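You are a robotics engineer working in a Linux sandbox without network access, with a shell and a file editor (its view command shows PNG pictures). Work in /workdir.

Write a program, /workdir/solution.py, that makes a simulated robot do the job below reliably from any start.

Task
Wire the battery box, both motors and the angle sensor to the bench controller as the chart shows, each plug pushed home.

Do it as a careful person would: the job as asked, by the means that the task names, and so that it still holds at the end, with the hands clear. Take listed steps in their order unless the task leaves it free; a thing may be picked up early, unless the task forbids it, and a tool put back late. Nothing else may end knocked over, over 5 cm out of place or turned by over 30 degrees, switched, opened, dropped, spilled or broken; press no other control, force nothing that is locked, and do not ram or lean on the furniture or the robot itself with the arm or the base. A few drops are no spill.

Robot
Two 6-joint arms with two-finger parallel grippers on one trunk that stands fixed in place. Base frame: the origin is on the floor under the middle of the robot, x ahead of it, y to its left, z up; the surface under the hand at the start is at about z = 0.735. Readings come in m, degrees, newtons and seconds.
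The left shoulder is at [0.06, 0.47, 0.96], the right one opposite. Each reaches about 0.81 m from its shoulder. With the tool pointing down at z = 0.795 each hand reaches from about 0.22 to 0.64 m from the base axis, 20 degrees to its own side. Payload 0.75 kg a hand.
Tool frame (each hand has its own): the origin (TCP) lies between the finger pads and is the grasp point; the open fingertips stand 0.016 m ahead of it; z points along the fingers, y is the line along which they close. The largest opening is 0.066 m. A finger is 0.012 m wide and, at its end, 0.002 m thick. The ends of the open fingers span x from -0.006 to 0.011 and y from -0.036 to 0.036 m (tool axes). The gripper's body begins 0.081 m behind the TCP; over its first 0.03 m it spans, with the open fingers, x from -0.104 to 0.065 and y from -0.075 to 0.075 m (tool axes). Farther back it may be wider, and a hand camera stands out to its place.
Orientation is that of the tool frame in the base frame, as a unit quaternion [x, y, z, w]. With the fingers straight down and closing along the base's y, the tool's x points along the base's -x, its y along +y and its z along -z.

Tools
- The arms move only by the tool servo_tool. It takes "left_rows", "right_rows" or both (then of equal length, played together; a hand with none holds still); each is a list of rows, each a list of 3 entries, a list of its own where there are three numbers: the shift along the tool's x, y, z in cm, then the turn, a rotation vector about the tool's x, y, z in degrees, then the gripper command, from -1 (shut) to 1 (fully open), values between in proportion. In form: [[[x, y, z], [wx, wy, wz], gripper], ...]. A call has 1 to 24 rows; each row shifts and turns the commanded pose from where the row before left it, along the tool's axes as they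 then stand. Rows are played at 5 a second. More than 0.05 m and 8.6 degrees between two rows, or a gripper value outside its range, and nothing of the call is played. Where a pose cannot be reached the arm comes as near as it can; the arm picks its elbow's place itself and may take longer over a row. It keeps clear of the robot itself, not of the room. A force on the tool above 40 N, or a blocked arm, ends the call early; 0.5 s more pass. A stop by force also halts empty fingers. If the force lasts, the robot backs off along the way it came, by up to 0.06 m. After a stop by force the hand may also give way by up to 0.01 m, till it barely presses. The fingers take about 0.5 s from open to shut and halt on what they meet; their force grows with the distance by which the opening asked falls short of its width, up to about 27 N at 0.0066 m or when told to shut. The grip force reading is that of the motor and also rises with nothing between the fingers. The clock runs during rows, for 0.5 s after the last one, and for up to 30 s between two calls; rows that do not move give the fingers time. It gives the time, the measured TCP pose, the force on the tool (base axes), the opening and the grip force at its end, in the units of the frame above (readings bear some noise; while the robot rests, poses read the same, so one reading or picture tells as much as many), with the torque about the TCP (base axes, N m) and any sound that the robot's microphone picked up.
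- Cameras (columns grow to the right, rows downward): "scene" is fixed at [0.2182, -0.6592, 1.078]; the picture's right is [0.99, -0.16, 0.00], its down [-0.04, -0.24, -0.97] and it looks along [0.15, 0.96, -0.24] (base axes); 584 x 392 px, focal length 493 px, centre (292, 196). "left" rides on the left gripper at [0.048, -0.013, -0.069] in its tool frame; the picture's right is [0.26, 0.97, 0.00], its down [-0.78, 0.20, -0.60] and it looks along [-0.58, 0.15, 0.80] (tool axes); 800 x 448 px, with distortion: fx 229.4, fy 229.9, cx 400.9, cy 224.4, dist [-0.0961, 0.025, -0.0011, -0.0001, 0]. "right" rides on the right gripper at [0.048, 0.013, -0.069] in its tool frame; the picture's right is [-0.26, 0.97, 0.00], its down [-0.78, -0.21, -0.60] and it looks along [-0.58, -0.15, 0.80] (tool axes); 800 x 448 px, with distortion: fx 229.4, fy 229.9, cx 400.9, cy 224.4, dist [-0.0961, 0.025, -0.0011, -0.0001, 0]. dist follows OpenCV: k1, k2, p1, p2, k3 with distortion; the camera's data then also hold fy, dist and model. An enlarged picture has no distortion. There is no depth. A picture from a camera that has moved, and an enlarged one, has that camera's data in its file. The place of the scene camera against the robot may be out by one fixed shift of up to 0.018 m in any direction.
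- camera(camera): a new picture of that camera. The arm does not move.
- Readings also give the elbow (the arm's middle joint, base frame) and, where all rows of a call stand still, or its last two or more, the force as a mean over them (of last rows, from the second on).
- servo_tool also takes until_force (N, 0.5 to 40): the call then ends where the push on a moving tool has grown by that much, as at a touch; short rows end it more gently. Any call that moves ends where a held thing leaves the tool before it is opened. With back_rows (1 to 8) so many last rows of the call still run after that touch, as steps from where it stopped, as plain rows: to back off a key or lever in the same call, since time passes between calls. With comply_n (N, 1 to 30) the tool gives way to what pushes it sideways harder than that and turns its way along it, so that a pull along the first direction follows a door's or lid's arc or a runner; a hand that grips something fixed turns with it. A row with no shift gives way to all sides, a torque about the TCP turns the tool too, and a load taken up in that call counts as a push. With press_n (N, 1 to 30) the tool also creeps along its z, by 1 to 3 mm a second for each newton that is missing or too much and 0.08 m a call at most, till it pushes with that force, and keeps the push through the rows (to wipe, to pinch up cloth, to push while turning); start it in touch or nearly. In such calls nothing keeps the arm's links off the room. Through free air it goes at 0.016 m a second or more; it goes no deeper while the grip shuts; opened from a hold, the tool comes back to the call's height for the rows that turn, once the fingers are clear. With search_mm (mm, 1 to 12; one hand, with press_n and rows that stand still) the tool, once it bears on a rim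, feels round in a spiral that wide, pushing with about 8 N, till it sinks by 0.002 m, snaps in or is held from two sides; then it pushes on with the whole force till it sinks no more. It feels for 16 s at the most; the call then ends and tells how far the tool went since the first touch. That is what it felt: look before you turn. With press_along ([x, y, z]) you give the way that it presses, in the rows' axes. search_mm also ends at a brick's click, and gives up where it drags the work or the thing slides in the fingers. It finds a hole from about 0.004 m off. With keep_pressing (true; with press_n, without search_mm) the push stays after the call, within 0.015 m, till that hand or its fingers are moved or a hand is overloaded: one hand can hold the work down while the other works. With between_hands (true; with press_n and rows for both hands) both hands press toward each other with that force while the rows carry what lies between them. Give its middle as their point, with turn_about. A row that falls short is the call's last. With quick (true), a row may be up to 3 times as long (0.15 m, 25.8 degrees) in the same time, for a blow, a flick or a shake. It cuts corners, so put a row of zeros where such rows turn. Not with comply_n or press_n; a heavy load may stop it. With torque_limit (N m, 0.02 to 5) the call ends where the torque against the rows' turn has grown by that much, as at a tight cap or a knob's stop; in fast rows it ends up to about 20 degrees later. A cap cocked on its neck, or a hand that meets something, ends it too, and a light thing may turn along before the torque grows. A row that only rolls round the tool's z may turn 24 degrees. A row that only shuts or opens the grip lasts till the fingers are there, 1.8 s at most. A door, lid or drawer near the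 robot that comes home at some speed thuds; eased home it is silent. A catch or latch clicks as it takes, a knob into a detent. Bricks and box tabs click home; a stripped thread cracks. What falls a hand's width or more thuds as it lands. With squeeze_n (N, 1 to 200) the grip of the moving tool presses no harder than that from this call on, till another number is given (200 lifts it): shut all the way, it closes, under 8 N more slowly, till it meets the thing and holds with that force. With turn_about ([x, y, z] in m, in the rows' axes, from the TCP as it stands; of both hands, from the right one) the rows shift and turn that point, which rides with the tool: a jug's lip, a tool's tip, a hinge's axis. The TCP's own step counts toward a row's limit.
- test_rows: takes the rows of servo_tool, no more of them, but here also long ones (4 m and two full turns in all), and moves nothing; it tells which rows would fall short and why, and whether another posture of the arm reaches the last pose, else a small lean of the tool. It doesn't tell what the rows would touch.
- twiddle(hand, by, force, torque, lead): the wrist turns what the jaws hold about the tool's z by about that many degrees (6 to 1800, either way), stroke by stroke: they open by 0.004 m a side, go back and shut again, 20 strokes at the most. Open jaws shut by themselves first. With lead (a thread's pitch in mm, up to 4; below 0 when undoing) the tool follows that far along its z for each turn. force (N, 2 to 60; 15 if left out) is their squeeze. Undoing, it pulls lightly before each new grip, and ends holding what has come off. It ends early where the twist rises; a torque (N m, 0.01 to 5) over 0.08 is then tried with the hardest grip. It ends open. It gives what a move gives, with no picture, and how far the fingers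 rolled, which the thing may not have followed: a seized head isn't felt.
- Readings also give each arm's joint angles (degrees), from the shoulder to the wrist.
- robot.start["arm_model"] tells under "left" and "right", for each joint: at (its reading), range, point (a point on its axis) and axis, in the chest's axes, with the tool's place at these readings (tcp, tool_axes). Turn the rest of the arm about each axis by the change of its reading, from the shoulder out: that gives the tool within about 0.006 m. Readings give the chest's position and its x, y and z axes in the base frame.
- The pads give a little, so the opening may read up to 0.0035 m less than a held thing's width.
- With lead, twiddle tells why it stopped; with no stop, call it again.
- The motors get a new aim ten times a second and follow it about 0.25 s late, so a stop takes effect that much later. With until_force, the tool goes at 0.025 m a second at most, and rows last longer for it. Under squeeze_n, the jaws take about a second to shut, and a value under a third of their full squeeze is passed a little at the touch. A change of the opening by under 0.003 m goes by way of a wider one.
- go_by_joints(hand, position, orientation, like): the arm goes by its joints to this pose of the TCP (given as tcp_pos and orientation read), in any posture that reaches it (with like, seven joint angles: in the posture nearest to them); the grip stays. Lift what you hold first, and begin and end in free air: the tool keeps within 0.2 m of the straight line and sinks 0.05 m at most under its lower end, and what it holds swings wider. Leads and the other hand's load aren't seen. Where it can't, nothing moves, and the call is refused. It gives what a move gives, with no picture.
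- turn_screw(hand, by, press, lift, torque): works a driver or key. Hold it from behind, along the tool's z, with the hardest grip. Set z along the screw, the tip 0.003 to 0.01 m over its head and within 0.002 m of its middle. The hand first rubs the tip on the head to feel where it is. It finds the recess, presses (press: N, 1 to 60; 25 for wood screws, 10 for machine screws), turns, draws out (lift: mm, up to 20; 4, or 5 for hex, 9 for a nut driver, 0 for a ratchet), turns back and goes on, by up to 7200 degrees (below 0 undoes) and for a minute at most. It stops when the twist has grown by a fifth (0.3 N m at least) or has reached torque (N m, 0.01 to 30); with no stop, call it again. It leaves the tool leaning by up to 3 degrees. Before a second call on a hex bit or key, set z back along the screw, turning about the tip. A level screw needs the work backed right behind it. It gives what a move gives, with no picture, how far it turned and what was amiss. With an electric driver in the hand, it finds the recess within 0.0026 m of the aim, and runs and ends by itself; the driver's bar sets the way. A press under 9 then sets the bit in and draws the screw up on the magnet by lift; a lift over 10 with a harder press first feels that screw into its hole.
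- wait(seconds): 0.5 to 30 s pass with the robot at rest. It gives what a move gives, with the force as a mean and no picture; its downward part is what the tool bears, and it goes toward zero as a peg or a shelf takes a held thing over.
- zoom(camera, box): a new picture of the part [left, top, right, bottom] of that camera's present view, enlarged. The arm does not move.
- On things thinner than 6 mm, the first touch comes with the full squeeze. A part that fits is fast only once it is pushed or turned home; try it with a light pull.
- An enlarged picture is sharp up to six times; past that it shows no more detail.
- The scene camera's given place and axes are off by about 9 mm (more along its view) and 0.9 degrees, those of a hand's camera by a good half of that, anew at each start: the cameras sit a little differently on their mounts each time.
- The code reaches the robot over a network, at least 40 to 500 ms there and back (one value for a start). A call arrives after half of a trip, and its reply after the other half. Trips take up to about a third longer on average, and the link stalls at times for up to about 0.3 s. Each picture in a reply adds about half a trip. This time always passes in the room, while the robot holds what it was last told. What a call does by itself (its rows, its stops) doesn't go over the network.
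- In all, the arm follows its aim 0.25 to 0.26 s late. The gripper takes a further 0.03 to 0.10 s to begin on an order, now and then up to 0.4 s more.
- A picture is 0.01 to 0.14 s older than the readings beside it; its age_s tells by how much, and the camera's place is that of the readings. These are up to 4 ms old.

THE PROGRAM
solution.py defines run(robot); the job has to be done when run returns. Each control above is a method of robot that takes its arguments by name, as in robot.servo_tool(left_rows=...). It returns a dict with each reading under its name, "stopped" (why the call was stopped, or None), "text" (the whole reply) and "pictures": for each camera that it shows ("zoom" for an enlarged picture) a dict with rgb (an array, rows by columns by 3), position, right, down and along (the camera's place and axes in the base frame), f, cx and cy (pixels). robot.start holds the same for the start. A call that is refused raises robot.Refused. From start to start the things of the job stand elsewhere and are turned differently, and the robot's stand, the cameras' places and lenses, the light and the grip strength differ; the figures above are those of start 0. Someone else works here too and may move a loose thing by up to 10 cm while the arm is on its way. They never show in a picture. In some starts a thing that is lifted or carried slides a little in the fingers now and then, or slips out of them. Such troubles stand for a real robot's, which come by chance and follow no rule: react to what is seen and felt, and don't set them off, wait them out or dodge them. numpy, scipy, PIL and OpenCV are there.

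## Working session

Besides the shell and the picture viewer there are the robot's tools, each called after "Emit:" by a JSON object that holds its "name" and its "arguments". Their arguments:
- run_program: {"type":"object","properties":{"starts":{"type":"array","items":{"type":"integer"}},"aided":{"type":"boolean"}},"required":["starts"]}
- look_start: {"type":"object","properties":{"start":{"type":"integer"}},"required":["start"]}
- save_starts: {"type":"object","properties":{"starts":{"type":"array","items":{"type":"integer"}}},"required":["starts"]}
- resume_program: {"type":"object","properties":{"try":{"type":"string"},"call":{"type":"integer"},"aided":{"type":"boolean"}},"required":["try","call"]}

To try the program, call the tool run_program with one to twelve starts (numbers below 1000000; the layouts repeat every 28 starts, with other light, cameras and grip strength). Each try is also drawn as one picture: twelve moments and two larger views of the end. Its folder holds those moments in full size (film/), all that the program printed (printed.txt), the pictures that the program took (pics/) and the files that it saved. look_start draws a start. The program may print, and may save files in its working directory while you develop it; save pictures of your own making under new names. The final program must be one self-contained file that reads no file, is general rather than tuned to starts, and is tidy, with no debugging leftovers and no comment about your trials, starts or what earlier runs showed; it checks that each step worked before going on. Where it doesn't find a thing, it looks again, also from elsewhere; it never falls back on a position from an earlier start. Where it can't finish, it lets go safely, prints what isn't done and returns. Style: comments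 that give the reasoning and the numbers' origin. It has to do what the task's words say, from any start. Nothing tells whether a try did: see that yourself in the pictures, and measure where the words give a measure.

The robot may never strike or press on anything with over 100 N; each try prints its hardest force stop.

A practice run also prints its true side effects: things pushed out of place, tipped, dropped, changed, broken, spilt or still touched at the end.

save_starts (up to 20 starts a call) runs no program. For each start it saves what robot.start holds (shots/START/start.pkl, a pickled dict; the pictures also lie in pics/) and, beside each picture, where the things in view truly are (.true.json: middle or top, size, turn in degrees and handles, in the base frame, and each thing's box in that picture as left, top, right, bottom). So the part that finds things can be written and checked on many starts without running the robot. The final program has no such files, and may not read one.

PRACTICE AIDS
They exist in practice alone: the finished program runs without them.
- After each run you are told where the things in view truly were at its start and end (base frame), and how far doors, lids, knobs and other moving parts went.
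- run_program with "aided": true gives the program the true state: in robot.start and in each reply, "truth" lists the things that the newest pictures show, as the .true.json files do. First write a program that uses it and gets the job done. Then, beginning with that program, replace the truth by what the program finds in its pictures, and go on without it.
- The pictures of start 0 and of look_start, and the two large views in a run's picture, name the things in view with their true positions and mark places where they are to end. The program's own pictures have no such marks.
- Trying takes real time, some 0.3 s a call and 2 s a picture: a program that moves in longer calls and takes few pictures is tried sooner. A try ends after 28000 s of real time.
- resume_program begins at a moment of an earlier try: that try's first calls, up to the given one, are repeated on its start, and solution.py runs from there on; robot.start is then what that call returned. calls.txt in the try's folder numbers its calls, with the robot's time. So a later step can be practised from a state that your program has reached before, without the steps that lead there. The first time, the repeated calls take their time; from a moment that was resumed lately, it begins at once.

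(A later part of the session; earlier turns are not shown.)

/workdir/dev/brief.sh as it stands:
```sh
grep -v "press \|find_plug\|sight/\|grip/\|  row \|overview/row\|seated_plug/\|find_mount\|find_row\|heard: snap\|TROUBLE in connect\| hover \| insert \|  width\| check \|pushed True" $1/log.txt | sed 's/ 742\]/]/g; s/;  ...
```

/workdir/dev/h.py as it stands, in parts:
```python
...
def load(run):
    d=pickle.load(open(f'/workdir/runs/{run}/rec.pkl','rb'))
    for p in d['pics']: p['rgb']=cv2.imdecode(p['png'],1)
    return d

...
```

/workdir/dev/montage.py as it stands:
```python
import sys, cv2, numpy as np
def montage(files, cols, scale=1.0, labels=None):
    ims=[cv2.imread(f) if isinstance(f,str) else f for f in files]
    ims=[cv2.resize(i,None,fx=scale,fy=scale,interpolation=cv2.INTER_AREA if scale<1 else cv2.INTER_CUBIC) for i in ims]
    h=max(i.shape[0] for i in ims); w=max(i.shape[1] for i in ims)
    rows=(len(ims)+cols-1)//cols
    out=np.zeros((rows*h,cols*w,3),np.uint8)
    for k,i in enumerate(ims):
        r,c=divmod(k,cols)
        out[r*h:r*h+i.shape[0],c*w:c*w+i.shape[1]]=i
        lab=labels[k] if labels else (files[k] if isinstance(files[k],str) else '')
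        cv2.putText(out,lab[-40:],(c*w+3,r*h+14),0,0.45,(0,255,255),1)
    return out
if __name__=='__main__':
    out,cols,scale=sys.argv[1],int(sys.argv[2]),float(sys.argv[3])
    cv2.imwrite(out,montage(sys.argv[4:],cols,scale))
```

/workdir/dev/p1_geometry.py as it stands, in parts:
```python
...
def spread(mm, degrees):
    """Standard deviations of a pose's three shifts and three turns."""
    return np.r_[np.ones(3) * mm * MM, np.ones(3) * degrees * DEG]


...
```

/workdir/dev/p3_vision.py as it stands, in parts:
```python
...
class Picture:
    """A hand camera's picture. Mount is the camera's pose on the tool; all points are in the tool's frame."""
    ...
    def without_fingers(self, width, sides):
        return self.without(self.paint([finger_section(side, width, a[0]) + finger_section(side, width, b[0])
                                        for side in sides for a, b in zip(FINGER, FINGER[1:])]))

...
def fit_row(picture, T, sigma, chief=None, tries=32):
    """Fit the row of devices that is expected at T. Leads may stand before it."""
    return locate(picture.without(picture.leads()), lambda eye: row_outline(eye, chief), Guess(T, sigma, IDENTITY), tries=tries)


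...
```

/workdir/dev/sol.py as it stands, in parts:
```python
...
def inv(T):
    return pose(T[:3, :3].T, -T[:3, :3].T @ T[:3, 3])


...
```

```bash
cd /workdir/dev; cat > t17.py <<'EOF'
import h,sys,re
from h import *
from multiprocessing import Pool
def work(run):
    d=load(run); out=[]
    for p in [p for p in d['pics'] if p['who']=='survey'][:16]:
        pic=Picture(p,p['mount']).without_fingers(p['width'],(-1,1))
        f=fit_row(pic,inv(p['T'])@d['row'],spread(6,1.5))
        out.append(f"{f.count}/{f.share*100:.0f}")
    return run+' '+' '.join(out)
if __name__=='__main__':
    with Pool(2) as pool: print(*pool.map(work,[f'015_start{i}' for i in (1,2,3,4,10,12)]),sep='\n')
EOF
time python t17.py; cat /workdir/solution.py
```

```text
015_start1 367/90 447/93 400/91 456/97 389/96 439/96 352/97 421/96 203/98 271/95 126/95 168/100 298/97 312/95 343/97 362/95
015_start2 466/96 343/98 405/100 240/65 389/100 392/97 391/100 397/100 368/99 362/99 353/98 350/99 322/99 271/99 286/99 236/98
015_start3 410/100 582/99 391/100 548/99 415/99 494/99 389/100 457/100 390/99 452/100 358/99 423/100 320/99 383/99 287/100 342/99
015_start4 449/96 536/99 376/94 501/97 407/94 465/98 386/93 324/99 170/87 245/97 282/96 313/97 189/90 233/98 118/100 146/99
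015_start10 461/99 378/98 470/98 346/99 434/97 318/99 331/99 319/99 283/98 320/99 238/96 287/99 198/94 251/97 132/96 137/97
015_start12 225/99 466/98 197/93 489/99 213/95 449/98 238/97 441/98 236/97 434/100 195/97 397/99 194/96 379/99 185/96 364/99
import sys; sys.path.insert(0,'/workdir/dev')
from h import main as run
real	0m44.414s
user	1m25.012s
sys	0m2.020s
```

Emit:
{"name": "run_program", "arguments": {"starts": [1,2,3,4,10], "aided": true}}

```text
start 1: the program ran to its end; ended at 1177 s after 618 calls; force stops 0; side effects: none; picture: runs/016_start1/film.png
truly, at the start (base frame, m): red lead middle [0.351, 0.349, 0.738]; red plug middle [0.466, 0.35, 0.742], turned -116.0 degrees; red plug middle [0.42, 0.257, 0.742], turned -116.0 degrees; yellow lead middle [0.347, -0.068, 0.74]; yellow plug middle [0.417, -0.01, 0.742], turned -65.0 degrees; yellow plug middle [0.461, -0.104, 0.742], turned -65.0 degrees; blue lead middle [0.347, 0.139, 0.738]; blue plug middle [0.416, 0.046, 0.742], turned -117.0 degrees; blue plug middle [0.464, 0.138, 0.742], turned -117.0 degrees; green lead middle [0.268, -0.093, 0.738]; green plug middle [0.357, -0.167, 0.742], turned -103.0 degrees; green plug middle [0.381, -0.065, 0.742], turned -103.0 degrees; fork post middle [0.404, 0.505, 0.8], turned -90.0 degrees; throwing ball middle [0.404, 0.577, 0.769], turned 90.0 degrees; wiring chart middle [0.748, 0.049, 0.868], turned -84.0 degrees; boom extension middle [0.316, 0.587, 0.744], turned -92.0 degrees
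truly, at the end (base frame, m): red lead middle [0.439, 0.16, 0.752]; red plug middle [0.519, 0.284, 0.765], turned -86.0 degrees; red plug middle [0.519, 0.099, 0.765], turned -88.0 degrees; yellow lead middle [0.43, 0.127, 0.75]; yellow plug middle [0.521, 0.185, 0.765], turned -89.0 degrees; yellow plug middle [0.521, 0.031, 0.765], turned -87.0 degrees; blue lead middle [0.433, -0.031, 0.75]; blue plug middle [0.521, -0.155, 0.766], turned -90.0 degrees; blue plug middle [0.52, 0.065, 0.765], turned -87.0 degrees; green lead middle [0.424, -0.161, 0.748]; green plug middle [0.522, -0.255, 0.765], turned -90.0 degrees; green plug middle [0.521, -0.07, 0.765], turned -90.0 degrees; fork post middle [0.404, 0.505, 0.8], turned -90.0 degrees
Trying again: the green plug does not lie where it was seen.
Trying again: the green plug does not lie where it was seen.
Trying again: the green cable does not lie where it was seen.
Trying again: the blue plug does not lie where it was seen.
Trying again: the blue cable cannot be got at.
Trying again: the green plug does not lie where it was seen.
Trying again: the green plug does not lie where it was seen.
Trying again: the green cable does not lie where it was seen.
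All eight plugs are home.

start 2: the program ran to its end; ended at 950 s after 555 calls; force stops 1, the hardest at 40 N; side effects: none; picture: runs/016_start2/film.png
truly, at the start (base frame, m): red lead middle [0.246, 0.214, 0.738]; red plug middle [0.317, 0.298, 0.742], turned -66.0 degrees; red plug middle [0.363, 0.207, 0.742], turned -70.0 degrees; yellow lead middle [0.28, -0.038, 0.738]; yellow plug middle [0.392, -0.005, 0.742], turned -100.0 degrees; yellow plug middle [0.373, -0.108, 0.742], turned -100.0 degrees; blue lead middle [0.314, 0.113, 0.738]; blue plug middle [0.411, 0.048, 0.742], turned -96.0 degrees; blue plug middle [0.424, 0.152, 0.742], turned -98.0 degrees; green lead middle [0.301, -0.175, 0.738]; green plug middle [0.36, -0.275, 0.742], turned -123.0 degrees; green plug middle [0.417, -0.188, 0.742], turned -123.0 degrees; fork post middle [0.354, 0.505, 0.8], turned -90.0 degrees
truly, at the end (base frame, m): red lead middle [0.382, 0.17, 0.748]; red plug middle [0.469, 0.285, 0.765], turned -89.0 degrees; red plug middle [0.469, 0.099, 0.765], turned -87.0 degrees; yellow lead middle [0.383, 0.097, 0.752]; yellow plug middle [0.471, 0.185, 0.765], turned -90.0 degrees; yellow plug middle [0.471, 0.032, 0.766], turned -90.0 degrees; blue lead middle [0.398, -0.02, 0.752]; blue plug middle [0.471, -0.154, 0.765], turned -92.0 degrees; blue plug middle [0.471, 0.067, 0.765], turned -91.0 degrees; green lead middle [0.374, -0.163, 0.748]; green plug middle [0.471, -0.255, 0.765], turned -90.0 degrees; green plug middle [0.471, -0.07, 0.765], turned -90.0 degrees; fork post middle [0.354, 0.505, 0.8], turned -90.0 degrees
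Trying again: the yellow plug does not go into socket B.
Trying again: the yellow plug does not lie where it was seen.
Trying again: the right arm was stopped: stopped in row 1 (right hand): the force on the tool passed its limit at 40 N (the readings are from after the stop); the commanded pose is now the measured one.
All eight plugs are home.

start 3: the program ran to its end; ended at 618 s after 425 calls; force stops 0; side effects: none; picture: runs/016_start3/film.png
truly, at the start (base frame, m): red lead middle [0.323, 0.175, 0.738]; red plug middle [0.407, 0.252, 0.742], turned -76.0 degrees; red plug middle [0.436, 0.151, 0.742], turned -75.0 degrees; yellow lead middle [0.241, -0.024, 0.738]; yellow plug middle [0.321, 0.061, 0.742], turned -70.0 degrees; yellow plug middle [0.357, -0.037, 0.742], turned -70.0 degrees; blue lead middle [0.248, 0.152, 0.739]; blue plug middle [0.36, 0.106, 0.742], turned -92.0 degrees; blue plug middle [0.344, 0.203, 0.742], turned -92.0 degrees; green lead middle [0.285, -0.198, 0.738]; green plug middle [0.402, -0.198, 0.742], turned -64.0 degrees; green plug middle [0.356, -0.105, 0.742], turned -64.0 degrees; fork post middle [0.354, 0.555, 0.8], turned -90.0 degrees; wiring chart middle [0.707, 0.01, 0.868], turned -90.0 degrees
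truly, at the end (base frame, m): red lead middle [0.374, 0.242, 0.749]; red plug middle [0.469, 0.335, 0.765], turned -90.0 degrees; red plug middle [0.469, 0.15, 0.766], turned -89.0 degrees; yellow lead middle [0.371, 0.16, 0.749]; yellow plug middle [0.471, 0.235, 0.765], turned -89.0 degrees; yellow plug middle [0.471, 0.082, 0.766], turned -90.0 degrees; blue lead middle [0.379, 0.006, 0.753]; blue plug middle [0.471, -0.105, 0.765], turned -91.0 degrees; blue plug middle [0.471, 0.116, 0.765], turned -89.0 degrees; green lead middle [0.374, -0.113, 0.749]; green plug middle [0.471, -0.205, 0.765], turned -90.0 degrees; green plug middle [0.471, -0.02, 0.765], turned -90.0 degrees
Trying again: the right arm was stopped: out of reach.
Trying again: the fingers shut to 24.3 mm, which is not the width of the yellow cable.
All eight plugs are home.

start 4: the program ran to its end; ended at 692 s after 459 calls; force stops 0; side effects: none; picture: runs/016_start4/film.png
truly, at the start (base frame, m): red lead middle [0.384, 0.321, 0.738]; red plug middle [0.494, 0.356, 0.742], turned -100.0 degrees; red plug middle [0.476, 0.253, 0.742], turned -100.0 degrees; yellow lead middle [0.326, -0.067, 0.738]; yellow plug middle [0.435, -0.025, 0.742], turned -96.0 degrees; yellow plug middle [0.425, -0.129, 0.742], turned -96.0 degrees; blue lead middle [0.344, 0.111, 0.738]; blue plug middle [0.427, 0.03, 0.742], turned -108.0 degrees; blue plug middle [0.459, 0.129, 0.742], turned -108.0 degrees; green lead middle [0.377, -0.304, 0.738]; green plug middle [0.492, -0.322, 0.742], turned -72.0 degrees; green plug middle [0.46, -0.223, 0.742], turned -72.0 degrees; fork post middle [0.404, 0.505, 0.8], turned -90.0 degrees
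truly, at the end (base frame, m): red lead middle [0.424, 0.192, 0.751]; red plug middle [0.52, 0.285, 0.765], turned -91.0 degrees; red plug middle [0.519, 0.1, 0.765], turned -90.0 degrees; yellow lead middle [0.421, 0.107, 0.749]; yellow plug middle [0.521, 0.184, 0.765], turned -88.0 degrees; yellow plug middle [0.521, 0.032, 0.765], turned -91.0 degrees; blue lead middle [0.43, -0.045, 0.749]; blue plug middle [0.521, -0.155, 0.765], turned -89.0 degrees; blue plug middle [0.521, 0.066, 0.765], turned -90.0 degrees; green lead middle [0.432, -0.135, 0.749]; green plug middle [0.521, -0.254, 0.765], turned -92.0 degrees; green plug middle [0.519, -0.068, 0.765], turned -96.0 degrees; fork post middle [0.404, 0.505, 0.8], turned -90.0 degrees
Trying again: the fingers shut to 24.7 mm, which is not the width of the yellow cable.
All eight plugs are home.

start 10: the program ran to its end; ended at 584 s after 396 calls; force stops 0; side effects: none; picture: runs/016_start10/film.png
truly, at the start (base frame, m): red lead middle [0.306, 0.272, 0.738]; red plug middle [0.429, 0.258, 0.742], turned -121.0 degrees; red plug middle [0.354, 0.176, 0.742], turned -121.0 degrees; yellow lead middle [0.336, -0.013, 0.738]; yellow plug middle [0.44, 0.039, 0.742], turned -90.0 degrees; yellow plug middle [0.44, -0.065, 0.742], turned -90.0 degrees; blue lead middle [0.344, 0.154, 0.738]; blue plug middle [0.45, 0.107, 0.742], turned -88.0 degrees; blue plug middle [0.446, 0.211, 0.742], turned -88.0 degrees; green lead middle [0.284, -0.197, 0.738]; green plug middle [0.4, -0.206, 0.742], turned -68.0 degrees; green plug middle [0.36, -0.11, 0.742], turned -68.0 degrees; fork post middle [0.404, 0.555, 0.8], turned -90.0 degrees; throwing ball middle [0.404, 0.627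, 0.769], turned 90.0 degrees; boom extension middle [0.317, 0.637, 0.744], turned -92.0 degrees
truly, at the end (base frame, m): red lead middle [0.438, 0.21, 0.752]; red plug middle [0.52, 0.335, 0.765], turned -89.0 degrees; red plug middle [0.519, 0.15, 0.765], turned -89.0 degrees; yellow lead middle [0.421, 0.155, 0.75]; yellow plug middle [0.521, 0.234, 0.765], turned -88.0 degrees; yellow plug middle [0.521, 0.082, 0.766], turned -90.0 degrees; blue lead middle [0.437, 0.025, 0.75]; blue plug middle [0.521, -0.105, 0.765], turned -91.0 degrees; blue plug middle [0.521, 0.117, 0.765], turned -91.0 degrees; green lead middle [0.424, -0.113, 0.748]; green plug middle [0.521, -0.205, 0.765], turned -90.0 degrees; green plug middle [0.521, -0.02, 0.765], turned -90.0 degrees
All eight plugs are home.
```

```bash
cd /workdir; sh dev/brief.sh runs/016_start1 200 | grep -v "seated"
```

```text
[18] survey -> red[[418 256]@-26, [465 351]@-26] yellow[[ 456 -108 ]@25, [412 -13]@25] blue[[410  46]@-27, [459 138]@-26] green[[ 351 -170 ]@-13, [376 -67]@-13] cpu 10
[18] connect [418 256]@-26 PWR
[59] survey -> red[[472 323]@46] yellow[[ 458 -112 ]@24, [417 -15]@24] blue[[418  38]@-28, [467 131]@-27] green[[ 354 -171 ]@-14, [381 -68]@-14] cpu 18
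[59] connect [472 323]@46 battery box
[97] survey -> yellow[[ 459 -111 ]@24, [418 -15]@24] blue[[416  42]@-28, [466 134]@-27] green[[ 354 -170 ]@-15, [381 -68]@-14] cpu 27
[97] connect [ 354 -170 ]@-15 angle sensor
[145] survey -> yellow[[ 461 -111 ]@24, [419 -15]@25] blue[[419  42]@-28, [470 134]@-27] green[[393 -79]@50] cpu 39
[145] connect [419 -15]@25 winch motor
[145]   place [388   5]@30
[154] lay_down right [388   5]@30
[168] survey -> yellow[[ 463 -110 ]@24, [391   2]@38] blue[[420  42]@-28, [469 134]@-27] green[[394 -77]@50] cpu 46
[168] connect [391   2]@38 winch motor
[207] survey -> yellow[[475 -57]@-29] blue[[419  43]@-28, [468 136]@-27] green[[422   5]@66] cpu 54
[207] connect [475 -57]@-29 B
[244] survey -> blue[[434  53]@-22, [469 135]@-27] green[[465  41]@79] cpu 62
[244] connect [465  41]@79 2
[260] survey -> blue[[435  52]@-22, [468 135]@-27] green[[461  41]@79] cpu 66
[260] connect [461  41]@79 2
[276] survey -> blue[[440  47]@-23, [471 132]@-27] green[[473  28]@70] cpu 71
[276] connect [473  28]@70 2
[276] tug [473  28]@70 2
[276]   path [[467   9]@70, [462 -10]@79, [456 -29]@72, [450 -49]@72, [444 -68]@72, [438 -87]@72]
[276]   place [438 -32]@30
[278] TROUBLE in tug the green cable does not lie where it was seen
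[291] survey -> blue[[436  52]@-22, [468 135]@-28] green[[459  44]@80] cpu 75
[291] connect [436  52]@-22 catch motor
[291]   place [388  -8]@-30
[300] survey -> blue[[436  52]@157, [468 135]@-27] green[[464  42]@78] cpu 81
[300] connect [436  52]@157 catch motor
[300] TROUBLE in free_place there is no place to lay the blue plug down
[300] tug [436  52]@157 catch motor
[300]   path [[455  44]@157, [473  37]@157, [491  29]@157, [510  21]@157, [528  14]@157, [547   6]@157]
[300] TROUBLE in tug the blue cable cannot be got at
[309] survey -> blue[[434  53]@-22, [468 135]@-27] green[[461  41]@79] cpu 86
[309] connect [468 135]@-27 A
[353] survey -> blue[[438  41]@-10] green[[472  48]@84] cpu 97
[353] connect [472  48]@84 2
[368] survey -> blue[[436  41]@-10] green[[470  49]@83] cpu 101
[368] connect [470  49]@83 2
[383] survey -> blue[[438  40]@-11] green[[473  44]@-99] cpu 106
[383] connect [438  40]@-11 catch motor
[383]   place [388   0]@-30
[383] tug [438  40]@-11 catch motor
[383]   path [[418  43]@-11, [400  51]@-19, [380  54]@-4, [360  57]@-9, [341  63]@-23, [327  76]@-52]
[383]   place [388  20]@-30
[399] survey -> blue[[387   1]@-44] green[[470  51]@87] cpu 111
[399] connect [387   1]@-44 catch motor
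[436] survey -> green[[472  48]@86] cpu 120
[436] connect [472  48]@86 2
[436] tug [472  48]@86 2
[436]   path [[470  28]@86, [469   8]@81, [461 -11]@64, [447 -25]@48, [438 -43]@71, [427 -59]@61]
[436]   place [388 -32]@30
[439] TROUBLE in tug the green cable does not lie where it was seen
[450] survey -> green[[470  48]@86] cpu 124
[450] connect [470  48]@86 2
[450] tug [470  48]@86 2
[450]   path [[468  28]@86, [466   8]@79, [459 -11]@67, [446 -26]@53, [436 -43]@62, [427 -60]@65]
[450]   place [388   8]@30
[458]    ! None ['heard: pop']
[464] survey -> green[[373  12]@83] cpu 128
[464] connect [373  12]@83 2
[527] survey -> blue[[ 468 -123 ]@-23] cpu 146
[527] connect [ 468 -123 ]@-23 catch motor
[618] end 163.220601115
```

```bash
cd /workdir; for s in 1 2 3 4 10; do echo $s; grep "  seated " runs/016_start$s/log.txt | sed 's/  */ /g; s/seated //' | tr '\n' ';'; echo; done
```

```text
1
[499] angle sensor [-0.6 0.3 -0.2 1.4 2.2 -2.2];[503] catch motor None;[505] 2 [-0.1 0. -0.3 -0. 0.9 -0.2];[510] B [-0.5 -0.1 -0.2 -0.4 1.8 2.7];[512] A [-1.2 -0.4 -0.3 0.3 0.5 3.9];[514] PWR [ 0.1 -0.3 -0.4 0.7 -0.6 2.9];[516] winch motor [-0.4 -0.1 -0.3 0.8 1.3 1. ];[518] battery box [-0.4 -0.5 -0.2 -1.1 1.1 3.7];[559] angle sensor [-1.6 0.2 -0.3 -0.1 1.1 -2.1];[580] angle sensor [-1.3 -0.3 -0.3 -0.3 1.4 -0.4];[599] angle sensor [-0.4 -0.2 -0.2 1.4 2.4 -0.4];[601] catch motor [-0.9 -0.2 -0.3 0.9 4. -0.3];[603] 2 [-0. -0. -0.3 -0.3 0.8 -0. ];[608] B [-0.5 -0.1 -0.2 -0.4 1.8 2.6];[610] A [-1.2 -0.4 -0.2 0.5 0.4 3.3];[612] PWR [-0. -0.3 -0.3 0.6 -0.8 2.7];[614] winch motor [-0.4 -0. -0.3 0.7 1.1 1. ];[616] battery box [-0.9 -0.4 -0.1 0.7 3.3 4. ];
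2
[536] angle sensor [-0.9 -0.1 -0.4 -1. -0.1 -0.2];[538] catch motor [-0.3 0. -0.4 -0.2 2.5 -2.5];[540] 2 [ 0.2 -0.1 -0.3 -1.8 1. 0.3];[545] B [-0.2 0.1 -0.2 -0.5 2.3 -0.2];[547] A [-0.1 0.1 -0.2 -0.1 1. -1.1];[549] PWR [-0.1 -0.3 -0.4 0.5 -2.9 2.8];[551] winch motor [-0.2 -0.2 -0.3 0.3 0.2 0.8];[553] battery box [-0.3 -0.2 -0.1 0.8 0.2 1.4];
3
[406] angle sensor [-0.3 0. -0.1 1.3 2. -0.8];[408] catch motor [-0.4 -0.1 -0.3 0.2 4. -1.2];[410] 2 [ 0.5 -0.1 -0.4 -0.6 1.3 0.4];[415] B [ 0.1 0.3 -0.3 0.2 1.5 0.2];[417] A [-0. -0.1 -0.2 0.4 -0.1 0.8];[419] PWR [-0.1 -0.1 -0.5 1.1 0. 0.6];[421] winch motor [-0.3 -0.3 -0.3 1.1 0. 1.7];[423] battery box [-0.2 -0.1 -0.2 -0.3 1.3 0.6];
4
[440] angle sensor [-0.4 0.5 -0.2 1. 1.4 -2.9];[442] catch motor [-0.6 -0.1 -0.4 -0.1 3. 0.1];[444] 2 [-1. 0.4 -0.3 -2.3 -1.7 -6.3];[449] B [-0.1 0.3 -0.2 0.7 2.2 -0.7];[451] A [ 0.1 -0.2 -0.3 1.5 0.2 0.4];[453] PWR [-0.3 0. -0.3 2.7 0.4 0.6];[455] winch motor [-0.4 -0.3 -0.4 0.6 0.6 2.8];[457] battery box [ 0. -0.1 -0.2 -0.2 2.9 -0.2];
10
[377] angle sensor [-0.3 -0. -0.2 0.5 2.2 -1.2];[379] catch motor [-0.1 0.1 -0.5 0.3 -1.4 -1.4];[381] 2 [-0.2 -0.1 -0.5 -1.6 0.6 -0.2];[386] B [-0.1 -0.2 -0.3 0.4 1.1 0.4];[388] A [-0.4 0. -0.2 0.7 1.3 -1.6];[390] PWR [-0.2 -0.2 -0.3 0.8 -1. 1.4];[392] winch motor [-0.6 -0.4 -0.4 0.4 -0.6 2.6];[394] battery box [-0.2 -0.2 -0.2 -0.5 0.2 1.4];
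```

```bash
cd /workdir/dev; cat > pv.py <<'EOF'
"""pv.py run cols scale call... : overlays or raw pictures of calls"""
import h,sys,os
from h import *
from montage import montage
run,cols,scale=sys.argv[1],int(sys.argv[2]),float(sys.argv[3])
d=None; ims=[]; labs=[]
for c in sys.argv[4:]:
    if ':' in c: run,c=c.split(':'); d=None
    d=d or load(run)
    p=[p for p in d['pics'] if p['call']>=int(c)][0]; f=f"/workdir/runs/{run}/v{p['call']:03d}.jpg"
    ims.append(cv2.imread(f) if os.path.exists(f) else p['rgb'][:,:,::-1].copy()); labs.append(f"{run[4:]} {p['call']} {p['who']} {p['side']}")
cv2.imwrite('/workdir/view/m.jpg',montage(ims,cols,scale,labs))
EOF
sed -n '/^\[244\] connect/,/^\[300\] survey/p' ../runs/016_start1/log.txt | grep -v "overview\|press" | cut -c1-150 | head -50; python pv.py 016_start1 3 0.7 239 246 278 293 439 452
```

```text
[244] connect [465  41 742]@79 2
[244] hover right green [465  41 742]@79 0.628
[247] TROUBLE in hover the green plug does not lie where it was seen
[247] TROUBLE in hover the green plug does not lie where it was seen
[247] TROUBLE in connect the green plug does not lie where it was seen
[256]   find_plug/plug: 92/108 change [ 1.8  0.2 -1.3 -0.9  2.3  7.7]
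[257]   find_plug/plug: 126/129 change [ 1.4 -0.3 -2.1  1.3  3.   2.6]
[258]   find_plug/plug: 69/93 change [-2.1  0.  -2.  -2.   1.9  4.2]
[260] survey -> blue[[435  52 742]@-22, [468 135 742]@-27] green[[461  41 742]@79] cpu 66
[260] connect [461  41 742]@79 2
[260] hover right green [461  41 742]@79 0.628
[263]   find_plug/plug: 39/99 change [-2.7  4.2  1.4  2.5  0.6 18.1]
[263] TROUBLE in hover the green plug does not lie where it was seen
[263] TROUBLE in hover the green plug does not lie where it was seen
[263] TROUBLE in connect the green plug does not lie where it was seen
[272]   find_plug/plug: 90/109 change [ 0.3  0.6 -1.7 -0.3  4.3  6.8]
[273]   find_plug/plug: 110/113 change [-1.1  0.1 -0.2  0.6  1.5  2.9]
[274]   find_plug/plug: 42/75 change [ 1.7 -1.7 -0.4  0.4 -1.5 -4.5]
[276] survey -> blue[[440  47 742]@-23, [471 132 742]@-27] green[[473  28 742]@70] cpu 71
[276] connect [473  28 742]@70 2
[276] tug [473  28 742]@70 2
[276]   path [[467   9 742]@70, [462 -10 742]@79, [456 -29 742]@72, [450 -49 742]@72, [444 -68 742]@72, [438 -87 742]@72]
[276]   place [438 -32 742]@30
[278] TROUBLE in tug the green cable does not lie where it was seen
[278] TROUBLE in connect the green cable does not lie where it was seen
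[287]   find_plug/plug: 86/89 change [-0.5  1.2 -0.6 -0.9  0.7  7.8]
[288]   find_plug/plug: 125/133 change [ 3.8  0.3 -2.9  1.5  1.7  2.4]
[289]   find_plug/plug: 61/95 change [-1.4  0.1 -1.7 -3.1  1.3  5.2]
[291] survey -> blue[[436  52 742]@-22, [468 135 742]@-28] green[[459  44 742]@80] cpu 75
[291] connect [436  52 742]@-22 catch motor
[291]   place [388  -8 742]@-30
[291] hover left blue [436  52 742]@-22 0.349
[293]   find_plug/plug: 89/113 change [-1.2  0.4  0.5  0.2 -0.6 -7.3]
[293] TROUBLE in hover the blue plug does not lie where it was seen
[293] TROUBLE in hover the blue plug does not lie where it was seen
[293] TROUBLE in connect the blue plug does not lie where it was seen
[298]   find_plug/plug: 82/103 change [ 0.2  0.3 -1.5  1.3 -1.8  7.4]
[299]   find_plug/plug: 126/127 change [ 0.  -0.2 -2.   1.7  3.   2.8]
[300]   find_plug/plug: 68/94 change [-0.7  0.4 -2.  -0.   2.1  3.4]
[300] survey -> blue[[436  52 742]@157, [468 135 742]@-27] green[[464  42 742]@78] cpu 81
```

View /workdir/view/m.jpg

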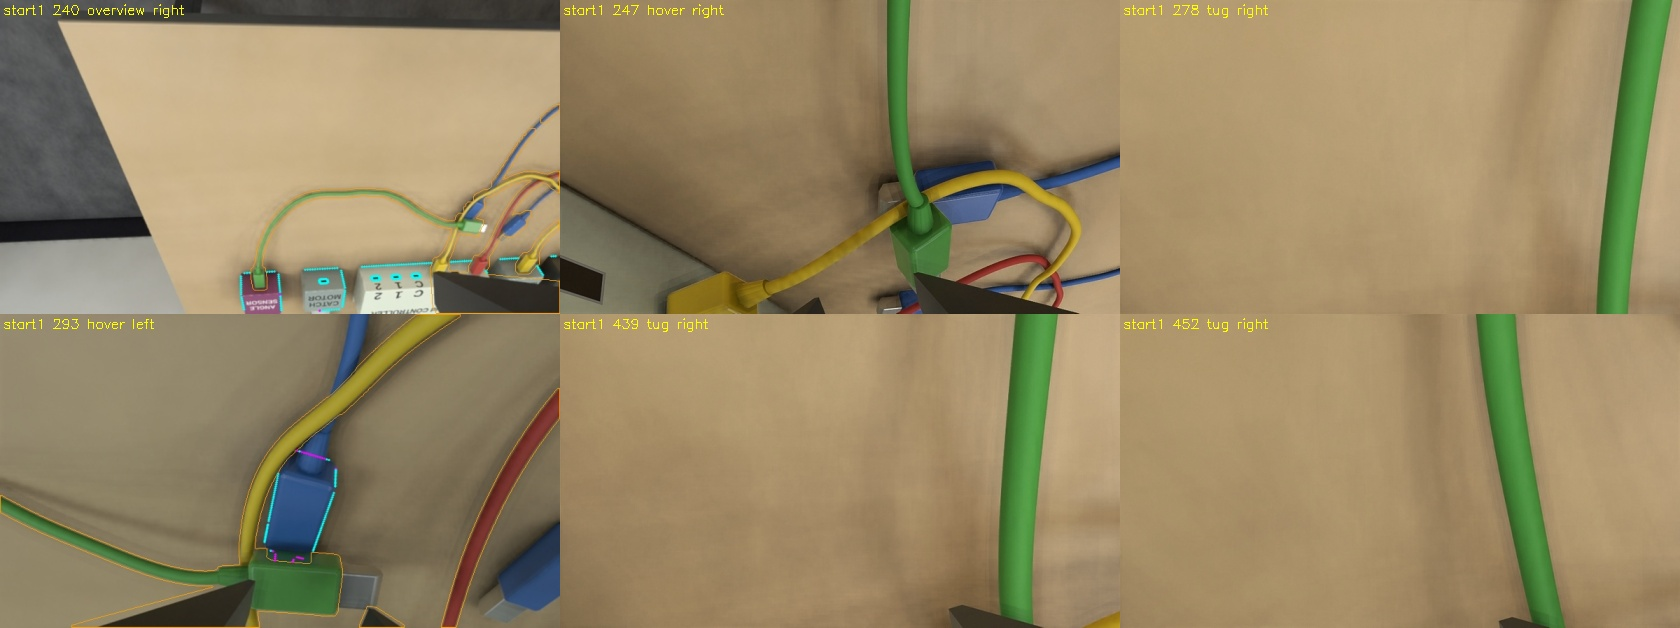

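```bash
cd /workdir; for s in 2 3 4; do echo == $s; sh dev/brief.sh runs/016_start$s 160 | grep -v "seated" | grep -B4 -A1 "TROUBLE\|pop\|CAGED\|COVERED" | grep -v "^--"; done; grep "press shut 0.02" runs/016_start[34]/log.txt
```

```text
== 2
[257] survey -> yellow[[ 372 -114 ]@-12, [394 -11]@-12] blue[[335 -38]@-46] cpu 65
[257] connect [394 -11]@-12 winch motor
[293] survey -> yellow[[ 375 -110 ]@-54] blue[[345 -36]@-58] cpu 72
[293] connect [ 375 -110 ]@-54 B
[296]   COVERED
[299] tug [ 374 -112 ]@-53 B
[364] lay_down left [311 -72]@-30
[374] survey -> yellow[[325 -94]@-65] cpu 99
[374] connect [325 -94]@-65 B
[414]   pushed False
[416]    ! None ['heard: pop']
[429]   pushed False
[431]    ! None ['heard: pop']
[450] lay_down left [389  23]@1
[477] tug [422  34]@-11 B
[477]   path [[403  38]@-11, [383  42]@-11, [363  42]@-9, [352  58]@-64, [345  77]@-71, [341  96]@-83]
[477]   place [312 -26]@-30
[488]    ! stopped in row 1 (right hand): the force on the tool passed its limit at 40 N (the readings are from after the stop) 
[488] TROUBLE in set_opening the right arm was stopped: stopped in row 1 (right hand): the force on the tool passed its limit at 40 N (the readings are from aft
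[488] TROUBLE in tug the right arm was stopped: stopped in row 1 (right hand): the force on the tool passed its limit at 40 N (the readings are from after the s
[499] survey -> yellow[[416  23]@45] cpu 126
== 3
[250] survey -> yellow[[369 -36]@20, [334  59]@21] blue[[318  -3]@-54] cpu 66
[250] connect [318  -3]@-54 catch motor
[286] survey -> yellow[[369 -36]@20, [367  17]@0] cpu 73
[286] connect [367  17]@0 winch motor
[288]   COVERED
[290] tug [368  19]@-0 winch motor
[290]   path [[348  19]@-0, [328  15]@7, [308  18]@-11, [289  22]@-8, [269  25]@-4, [250  22]@16]
[290]   place [297  19]@30
[296]    ! None ["right hand out of reach, approached as far as the arm can: row 9 (row 9: the arm would meet the robot's body; short by 0.007 m and 4.0 degrees
[296] TROUBLE in tug the right arm was stopped: out of reach
[308] survey -> yellow[[367 -37]@26, [334  19]@15] cpu 78
[308] connect [334  19]@15 winch motor
[343] survey -> yellow[[374 -28]@-28] cpu 85
[343] connect [374 -28]@-28 B
[345]   COVERED
[347] tug [374 -29]@-28 B
[347]   path [[356 -20]@-28, [342  -6]@-44, [328   9]@-48, [317  25]@-58, [310  44]@-73, [309  64]@-90]
[347]   place [296  11]@-30
[360] TROUBLE in tug the fingers shut to 24.3 mm, which is not the width of the yellow cable
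[371] survey -> yellow[[382 -26]@-63] cpu 90
[371] connect [382 -26]@-63 B
[373]   COVERED
[425] end 103.446386465
== 4
[117] survey -> red[[482 251]@-8, [500 355]@-9] yellow[[ 426 -133 ]@-6, [438 -28]@-6] blue[[431  26]@-19, [463 126]@-18] cpu 30
[117] connect [438 -28]@-6 winch motor
[157] survey -> red[[479 255]@-8, [496 358]@-8] yellow[[ 428 -100 ]@-73] blue[[428  30]@-18, [459 130]@-18] cpu 39
[157] connect [ 428 -100 ]@-73 B
[160]   COVERED
[163] tug [ 419 -103 ]@-73 B
[163]   path [[413 -83]@-73, [416 -64]@-95, [409 -45]@-65, [399 -28]@-59, [389 -11]@-63, [384   8]@-81]
[163]   place [386 -43]@-30
[178] TROUBLE in tug the fingers shut to 24.7 mm, which is not the width of the yellow cable
[193] survey -> red[[479 254]@-9, [496 359]@-9] yellow[[436 -94]@-78] blue[[428  29]@-18, [459 129]@-18] cpu 45
[193] connect [436 -94]@-78 B
[196]   COVERED
[206]   CAGED
[206]   place [436 -32]@-30
```

```bash
cd /workdir; sed -n '/^\[347\]   place/,/^\[362\]/p' runs/016_start3/log.txt | cut -c1-130 | head -12;  sed -n '/^\[163\]   place/,/^\[180\]/p' runs/016_start4/log.txt | cut -c1-130| head -8; sed -n '/^\[374\] connect/,/^\[499\]/p' runs/016_start2/log.txt | grep -v "overview\|find_plug\|TROUBLE in conn" | sed 's/  */ /g'| cut -c1-120 | grep -v "press 0.0\|press -0.0" | head -70; cd dev; python pv.py 016_start3 3 0.7 288 345 349 016_start4:160 165 016_start2:296
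```

```text
[347]   place [296  11 742]@-30
[353]      press shut 0.0 [309  46 755]@99 F [-2.9  4.1  3.2]
[356]      press shut 0.0002 [314  47 755]@97 F [0.2 1.5 7.4]
[359]      press shut 0.0001 [315  47 754]@99 F [-0.4  3.2 11.6]
[360] TROUBLE in tug the fingers shut to 24.3 mm, which is not the width of the yellow cable
[360] TROUBLE in connect the fingers shut to 24.3 mm, which is not the width of the yellow cable
[366]   overview/row: 135/136 change [-0.2  1.  -0.6  0.1  0.3  0.1]
[368]   overview/row: 197/198 change [-0.4  1.   0.9  0.5 -0.1  0.7]
[369]   find_plug/plug: 96/120 change [ 1.3  2.8 -4.5  0.8 -0.  -2.9]
[371] survey -> yellow[[382 -26 742]@-63] cpu 90
[371] connect [382 -26 742]@-63 B
[371] hover left yellow [382 -26 742]@-63 0.349
[163]   place [386 -43 742]@-30
[171]      press shut 0.0 [407 -53 758]@115 F [-2.7  5.   2. ]
[174]      press shut 0.0002 [403 -53 752]@115 F [-0.8  1.8  0.5]
[177]      press shut 0.0 [406 -53 749]@116 F [-3.5  4.3  2.4]
[178] TROUBLE in tug the fingers shut to 24.7 mm, which is not the width of the yellow cable
[178] TROUBLE in connect the fingers shut to 24.7 mm, which is not the width of the yellow cable
[184]   overview/row: 157/160 change [ 1.8 -0.7 -0.3 -0.2  0.4 -0.1]
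[186]   overview/row: 220/222 change [-0.7  0.6  1.5  0.2 -0.2  0.2]
[374] connect [325 -94 742]@-65 B
[374] hover left yellow [325 -94 742]@-65 0.349
[380] grip/plug: 125/125 change [-0.2 0.5 -0.5 -0.6 1.4 -0.4]
[383] press shut 0.0151 [319 -97 759]@117 F [-4. 9.1 0.8]
[383] width 0.0151 held off [-0.5 0. -0.2 0. 0.1 0. ] F [-4. 9.1 0.8]
[385] insert left B
[388] sight/plug: 92/92 change [ 0.9 0.4 -1. 0.1 0.3 0.2]
[388] sight/row: 92/96 change [-4.2 0.3 0.4 -0.2 2.9 -0.7]
[388] sight/doubt [5. 1. 3.]
[388] row [487 6 735]@-1 [ 0.1 0.5 -1.2 3. -0.6 -0.8]
[391] sight/plug: 85/91 change [-1.2 -0.4 1.3 -0.3 -0.4 -0.4]
[391] sight/row: 71/71 change [ 2.2 0. -1.7 -0.4 0.2 0.4]
[391] sight/doubt [24. 3. 14.]
[392] sight/row: 109/118 change [-0.3 0.3 2. -1. -0.5 -0. ]
[392] sight/doubt [2. 1. 1.]
[397] press 2.0 [-6.1 -2.4 -1.9 0.1 0.6 -0.9] F [-9.6 4.5 1.4]
[398] press 4.0 [-9. -3.1 -2.1 0.4 0.6 -1. ] F [-16.5 6.2 3.8]
[399] press 5.0 [-9.9 -3.5 -2.6 0.5 0.7 -1. ] F [-21.8 11.7 4.1]
[402] sight/plug: 88/92 change [-0. -0. -0. -0.1 0.1 0.4]
[402] sight/row: 90/90 change [ 1.8 -1.2 -2.6 -0. -0.1 0.4]
[402] sight/doubt [26. 3. 15.]
[403] sight/row: 107/119 change [-0.5 -1.7 0.4 -0.7 -0.4 -0.5]
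[403] sight/doubt [5. 1. 2.]
[408] press 2.0 [-2.8 -0.9 1.3 0.4 -0.2 -0.3] F [-8.9 7.5 3.2]
[409] press 4.0 [-2.3 -1.4 1.2 0.4 -0.5 -0.5] F [-17.4 10.3 6.5]
[410] press 5.0 [-2.9 -1.5 1.2 0.5 -0.6 -0.4] F [-16.5 6.7 6. ]
[411] ! None ['heard: snap']
[411] press 5.0 [-4.5 -1.5 1.3 0.8 -0.7 -0.6] F [-21.5 12.6 7.1]
[412] press 8.0 [-4.3 -1.6 1.3 1.1 -0.6 -0.9] F [-22.7 8.1 7.4]
[413] press -4.0 [-4.3 -1. 1.1 0.3 0.4 0.2] F [-7.2 13.9 10.2]
[414] pushed False
[416] ! None ['heard: pop']
[418] sight/plug: 86/92 change [-0.2 -0.1 0.5 -0.1 -2.1 -0.9]
[418] sight/row: 57/59 change [ 0.1 0.8 0.4 -0. -0.2 0.2]
[418] sight/doubt [53. 8. 34.]
[419] sight/row: 93/100 change [ 2.2 0.4 -1. -0.2 -1. -0. ]
[419] sight/doubt [7. 2. 4.]
[424] press 2.0 [-1.3 -1. 0.5 0.2 0. -0.6] F [-7.5 3.3 1.1]
[425] press 4.0 [-1.2 -1.1 0.4 0.1 -0.3 -0.6] F [-13.3 8.9 2.9]
[426] ! None ['heard: snap']
[426] press 5.0 [-3.1 -2.1 1.7 0.6 -0.3 -0.7] F [-16.4 8.9 6. ]
[427] press 8.0 [-2.7 -2.2 1.6 0.8 -0.3 -1. ] F [-21.7 8.1 5.3]
[428] press -4.0 [-2.7 -1.3 1.3 -0.2 0.6 0. ] F [2.2 4. 3.2]
[429] pushed False
[431] ! None ['heard: pop']
[433] sight/plug: 86/92 change [ 0.2 0. -0. -0. -1.3 -0.1]
[433] sight/row: 88/88 change [ 1.4 -0.2 -2. -0. 0.3 0.7]
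[433] sight/doubt [35. 5. 21.]
[434] sight/row: 105/113 change [ 0.6 -0.2 -0.1 -0. -0.1 0.1]
[434] sight/doubt [20. 3. 12.]
[437] sight/plug: 86/92 change [ 0.1 -0. -0.1 -0.1 -0.2 0.1]
[437] sight/row: 86/86 change [ 1.3 -0.6 -1.5 0.3 -0.2 -0.2]
[437] sight/doubt [36. 5. 22.]
[438] sight/row: 123/126 change [ 0.4 -0.4 -0.4 0.1 -0.2 -0. ]
[438] sight/doubt [20. 3. 12.]
[440] sight/plug: 86/92 change [ 0. 0. -0.1 -0.1 -0.4 0.1]
[440] sight/row: 87/87 change [ 1.4 -0.6 -1.3 0.2 -0.2 -0.2]
[440] sight/doubt [36. 6. 24.]
[441] sight/row: 105/109 change [ 0.5 -0.2 0.3 0.1 -0.1 0.1]
[441] sight/doubt [20. 3. 13.]
[446] press 2.0 [-4.7 -1.6 -1. 0.4 0.4 -0.9] F [-12.2 8. 2.4]
[447] press 4.0 [-7.9 -2.7 -1.6 1. 0.6 -0.6] F [-18.2 9.8 3.8]
[448] press 5.0 [-8.9 -2.9 -2. 1. 0.7 -1.2] F [-20.1 10. 2.9]
[449] TROUBLE in insert the yellow plug does not go into socket B
[450] lay_down left [389 23 742]@1
[464] survey -> yellow[[425 19 742]@34] cpu 117
[464] connect [425 19 742]@34 B
[464] hover left yellow [425 19 742]@34 0.279
[466] TROUBLE in hover the yellow plug does not lie where it was seen
[466] TROUBLE in hover the yellow plug does not lie where it was seen
```

View /workdir/view/m.jpg

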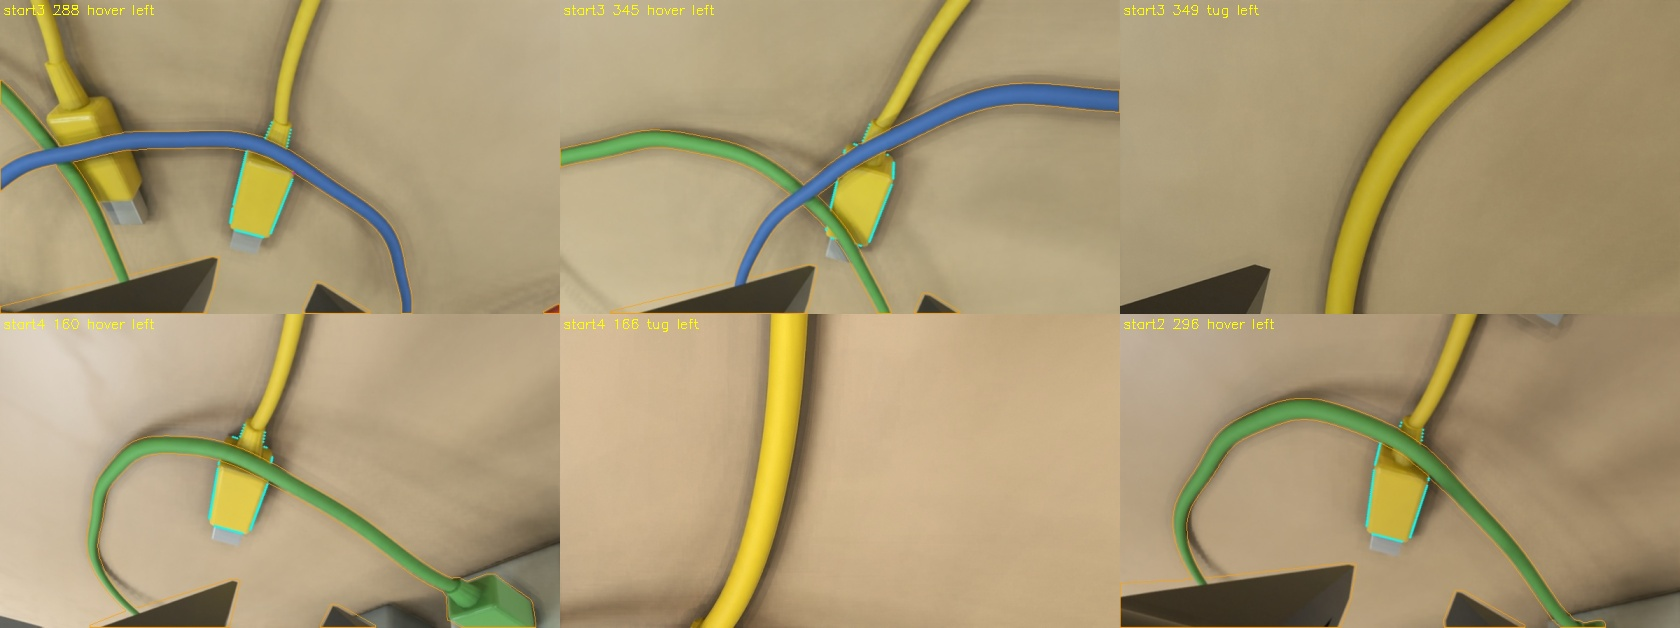

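```bash
cd /workdir; grep -h "press shut 0.00" runs/016_start*/log.txt | sed 's/  */ /g' | tr '\n' ';'; cd dev; python pv.py 016_start2 3 0.7 388 391 392 403 434 441
```

```text
[390] press shut 0.0021 [377 53 756]@178 F [-3.3 5. 2.3];[456] press shut 0.002 [446 -8 758]@-110 F [-1. -0.8 1.3];[304] press shut 0.0001 [353 -66 762]@121 F [-1.8 -4.6 8.6];[307] press shut 0.003 [343 -68 755]@122 F [-0.8 0.4 13.4];[295] press shut 0.0032 [305 19 753]@166 F [-1.4 -3.2 2. ];[356] press shut 0.0002 [314 47 755]@97 F [0.2 1.5 7.4];[359] press shut 0.0001 [315 47 754]@99 F [-0.4 3.2 11.6];[174] press shut 0.0002 [403 -53 752]@115 F [-0.8 1.8 0.5];
```

View /workdir/view/m.jpg

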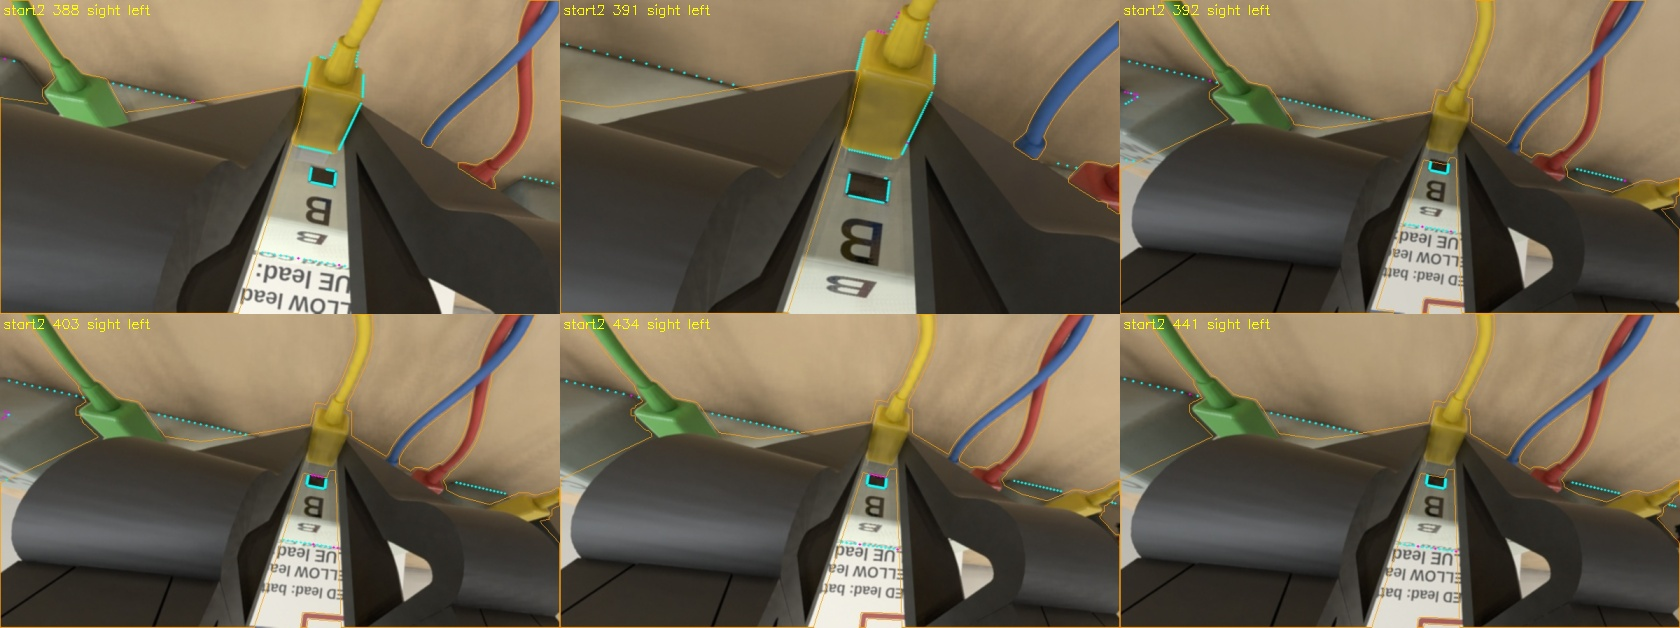

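```bash
cd /workdir/dev; cat > ins.py <<'EOF'
"""one line per insertion: doubts of the sights, and where the plug latched against the target"""
import sys,re,glob
for run in sys.argv[1:]:
  for f in sorted(glob.glob(f'/workdir/runs/{run}/log.txt')):
    out=None
    for l in open(f):
        l=re.sub(r'\s+',' ',l).replace('[ ','[')
        if m:=re.match(r'\[(\d+)\] insert (\w+) (.*)',l): out=f"{f.split('/')[-2][9:]}:{m[1]} {m[2][0]} {m[3][:5].strip()} "
        if out is None: continue
        if m:=re.match(r'.*sight/doubt \[(\d+)\. (\d+)\. (\d+)',l): out+=f'{m[3]} '
        if m:=re.match(r'.*press (8\.0|7\.9) \[(\S+) (\S+) (\S+)',l): last=f'({m[2]} {m[3]} {m[4]})'
        if m:=re.match(r'.*press 2\.0 ',l): out+='> '
        if m:=re.match(r'.*pushed (\w+)',l):
            out+=last+' '
            if m[1]=='True': print(out,end='| '); out=None
        if 'TROUBLE in insert' in l: print(out,'FAIL',end='| '); out=None
    print()
EOF
python ins.py '016_*'
```

```text
1:29 l PWR 1 4 > (0.4 -0.9 -0.9) | 1:68 l batte 1 10 1 > (0.4 -0.8 -0.3) | 1:107 r angle 3 7 3 8 4 > (1.3 -2. -0.9) | 1:181 l winch 2 3 > (-0.4 -0.6 0.) | 1:220 l B 1 1 > (0.9 -0.7 -0.3) | 1:320 l A 1 3 11 1 > (0.3 -0.9 -1.6) | 1:412 r catch 4 7 4 > (0.9 -0.9 -0.7) | 1:476 r 2 1 2 > (1.2 -1.2 -1.3) | 1:536 r catch 2 4 > (1.1 -1.4 -0.9) | 
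10:28 l batte 5 11 6 11 6 > (-1. -0.1 1.1) | 10:70 l PWR 3 12 1 > (0.4 0.9 -1.7) | 10:112 r angle 2 4 > (0.3 -0.4 -0.8) | 10:175 r 2 1 1 1 > (0.7 -0.1 -0.8) | 10:221 l A 4 6 > (1.5 1.6 -2.) | 10:258 l winch 5 4 > (-0.1 1.1 -0.8) | 10:317 l B 2 4 > (-0.5 0.4 -0.2) | 10:352 r catch 3 2 > (-0.9 -0.4 -0.6) | 
2:28 r angle 2 3 > (0.8 -1.1 -0.3) | 2:66 l PWR 3 18 1 23 1 > (0.9 -0.6 -1.) | 2:115 l batte 6 9 2 > (-0.8 -0.1 -0.2) | 2:155 r 2 2 2 7 13 3 > (1.7 -0.6 -0.5) | 2:231 l A 3 13 1 > (1.5 0.1 -1.1) | 2:269 l winch 5 5 > (-0.5 -0.6 -0.2) | 2:330 r catch 3 2 > (1. -1.2 -0.4) | 2:385 l B 3 14 1 > 15 2 > (-4.3 -1.6 1.3) 34 4 > (-2.7 -2.2 1.6) 21 12 22 12 24 13 >  FAIL| 2:511 l B 4 12 5 > (1.8 -0. -0.7) | 
3:29 r angle 3 6 > (0.8 -0.2 -0.9) | 3:68 l batte 2 9 1 > (-0.1 -0.5 0.1) | 3:109 l PWR 1 3 4 > (1.5 0.3 -1.4) | 3:156 r 2 1 2 > (1.8 0. -1.1) | 3:215 l A 1 3 12 1 > (1.2 0.2 -1.) | 3:263 r catch 5 4 > (1. 0.3 -1.2) | 3:321 l winch 1 2 > (0.6 -0.1 -0.7) | 3:381 l B 1 2 > (0.2 -0.5 0.3) | 
4:29 r 2 2 3 4 2 2 > (0.2 -0. -2.3) | 4:90 r angle 3 4 > (0. -0.4 -0.2) | 4:128 l winch 1 3 > (0.6 0.3 -0.1) | 4:257 l B 1 1 > (1.1 0.5 -0.5) | 4:294 l A 3 1 > (1. 1.4 -1.) | 4:332 r catch 2 1 1 1 > (0.1 0.1 -0.2) | 4:379 l PWR 2 2 > (0.7 1.9 -0.8) | 4:414 l batte 3 3 > (2.2 0.1 -0.4) | 
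```

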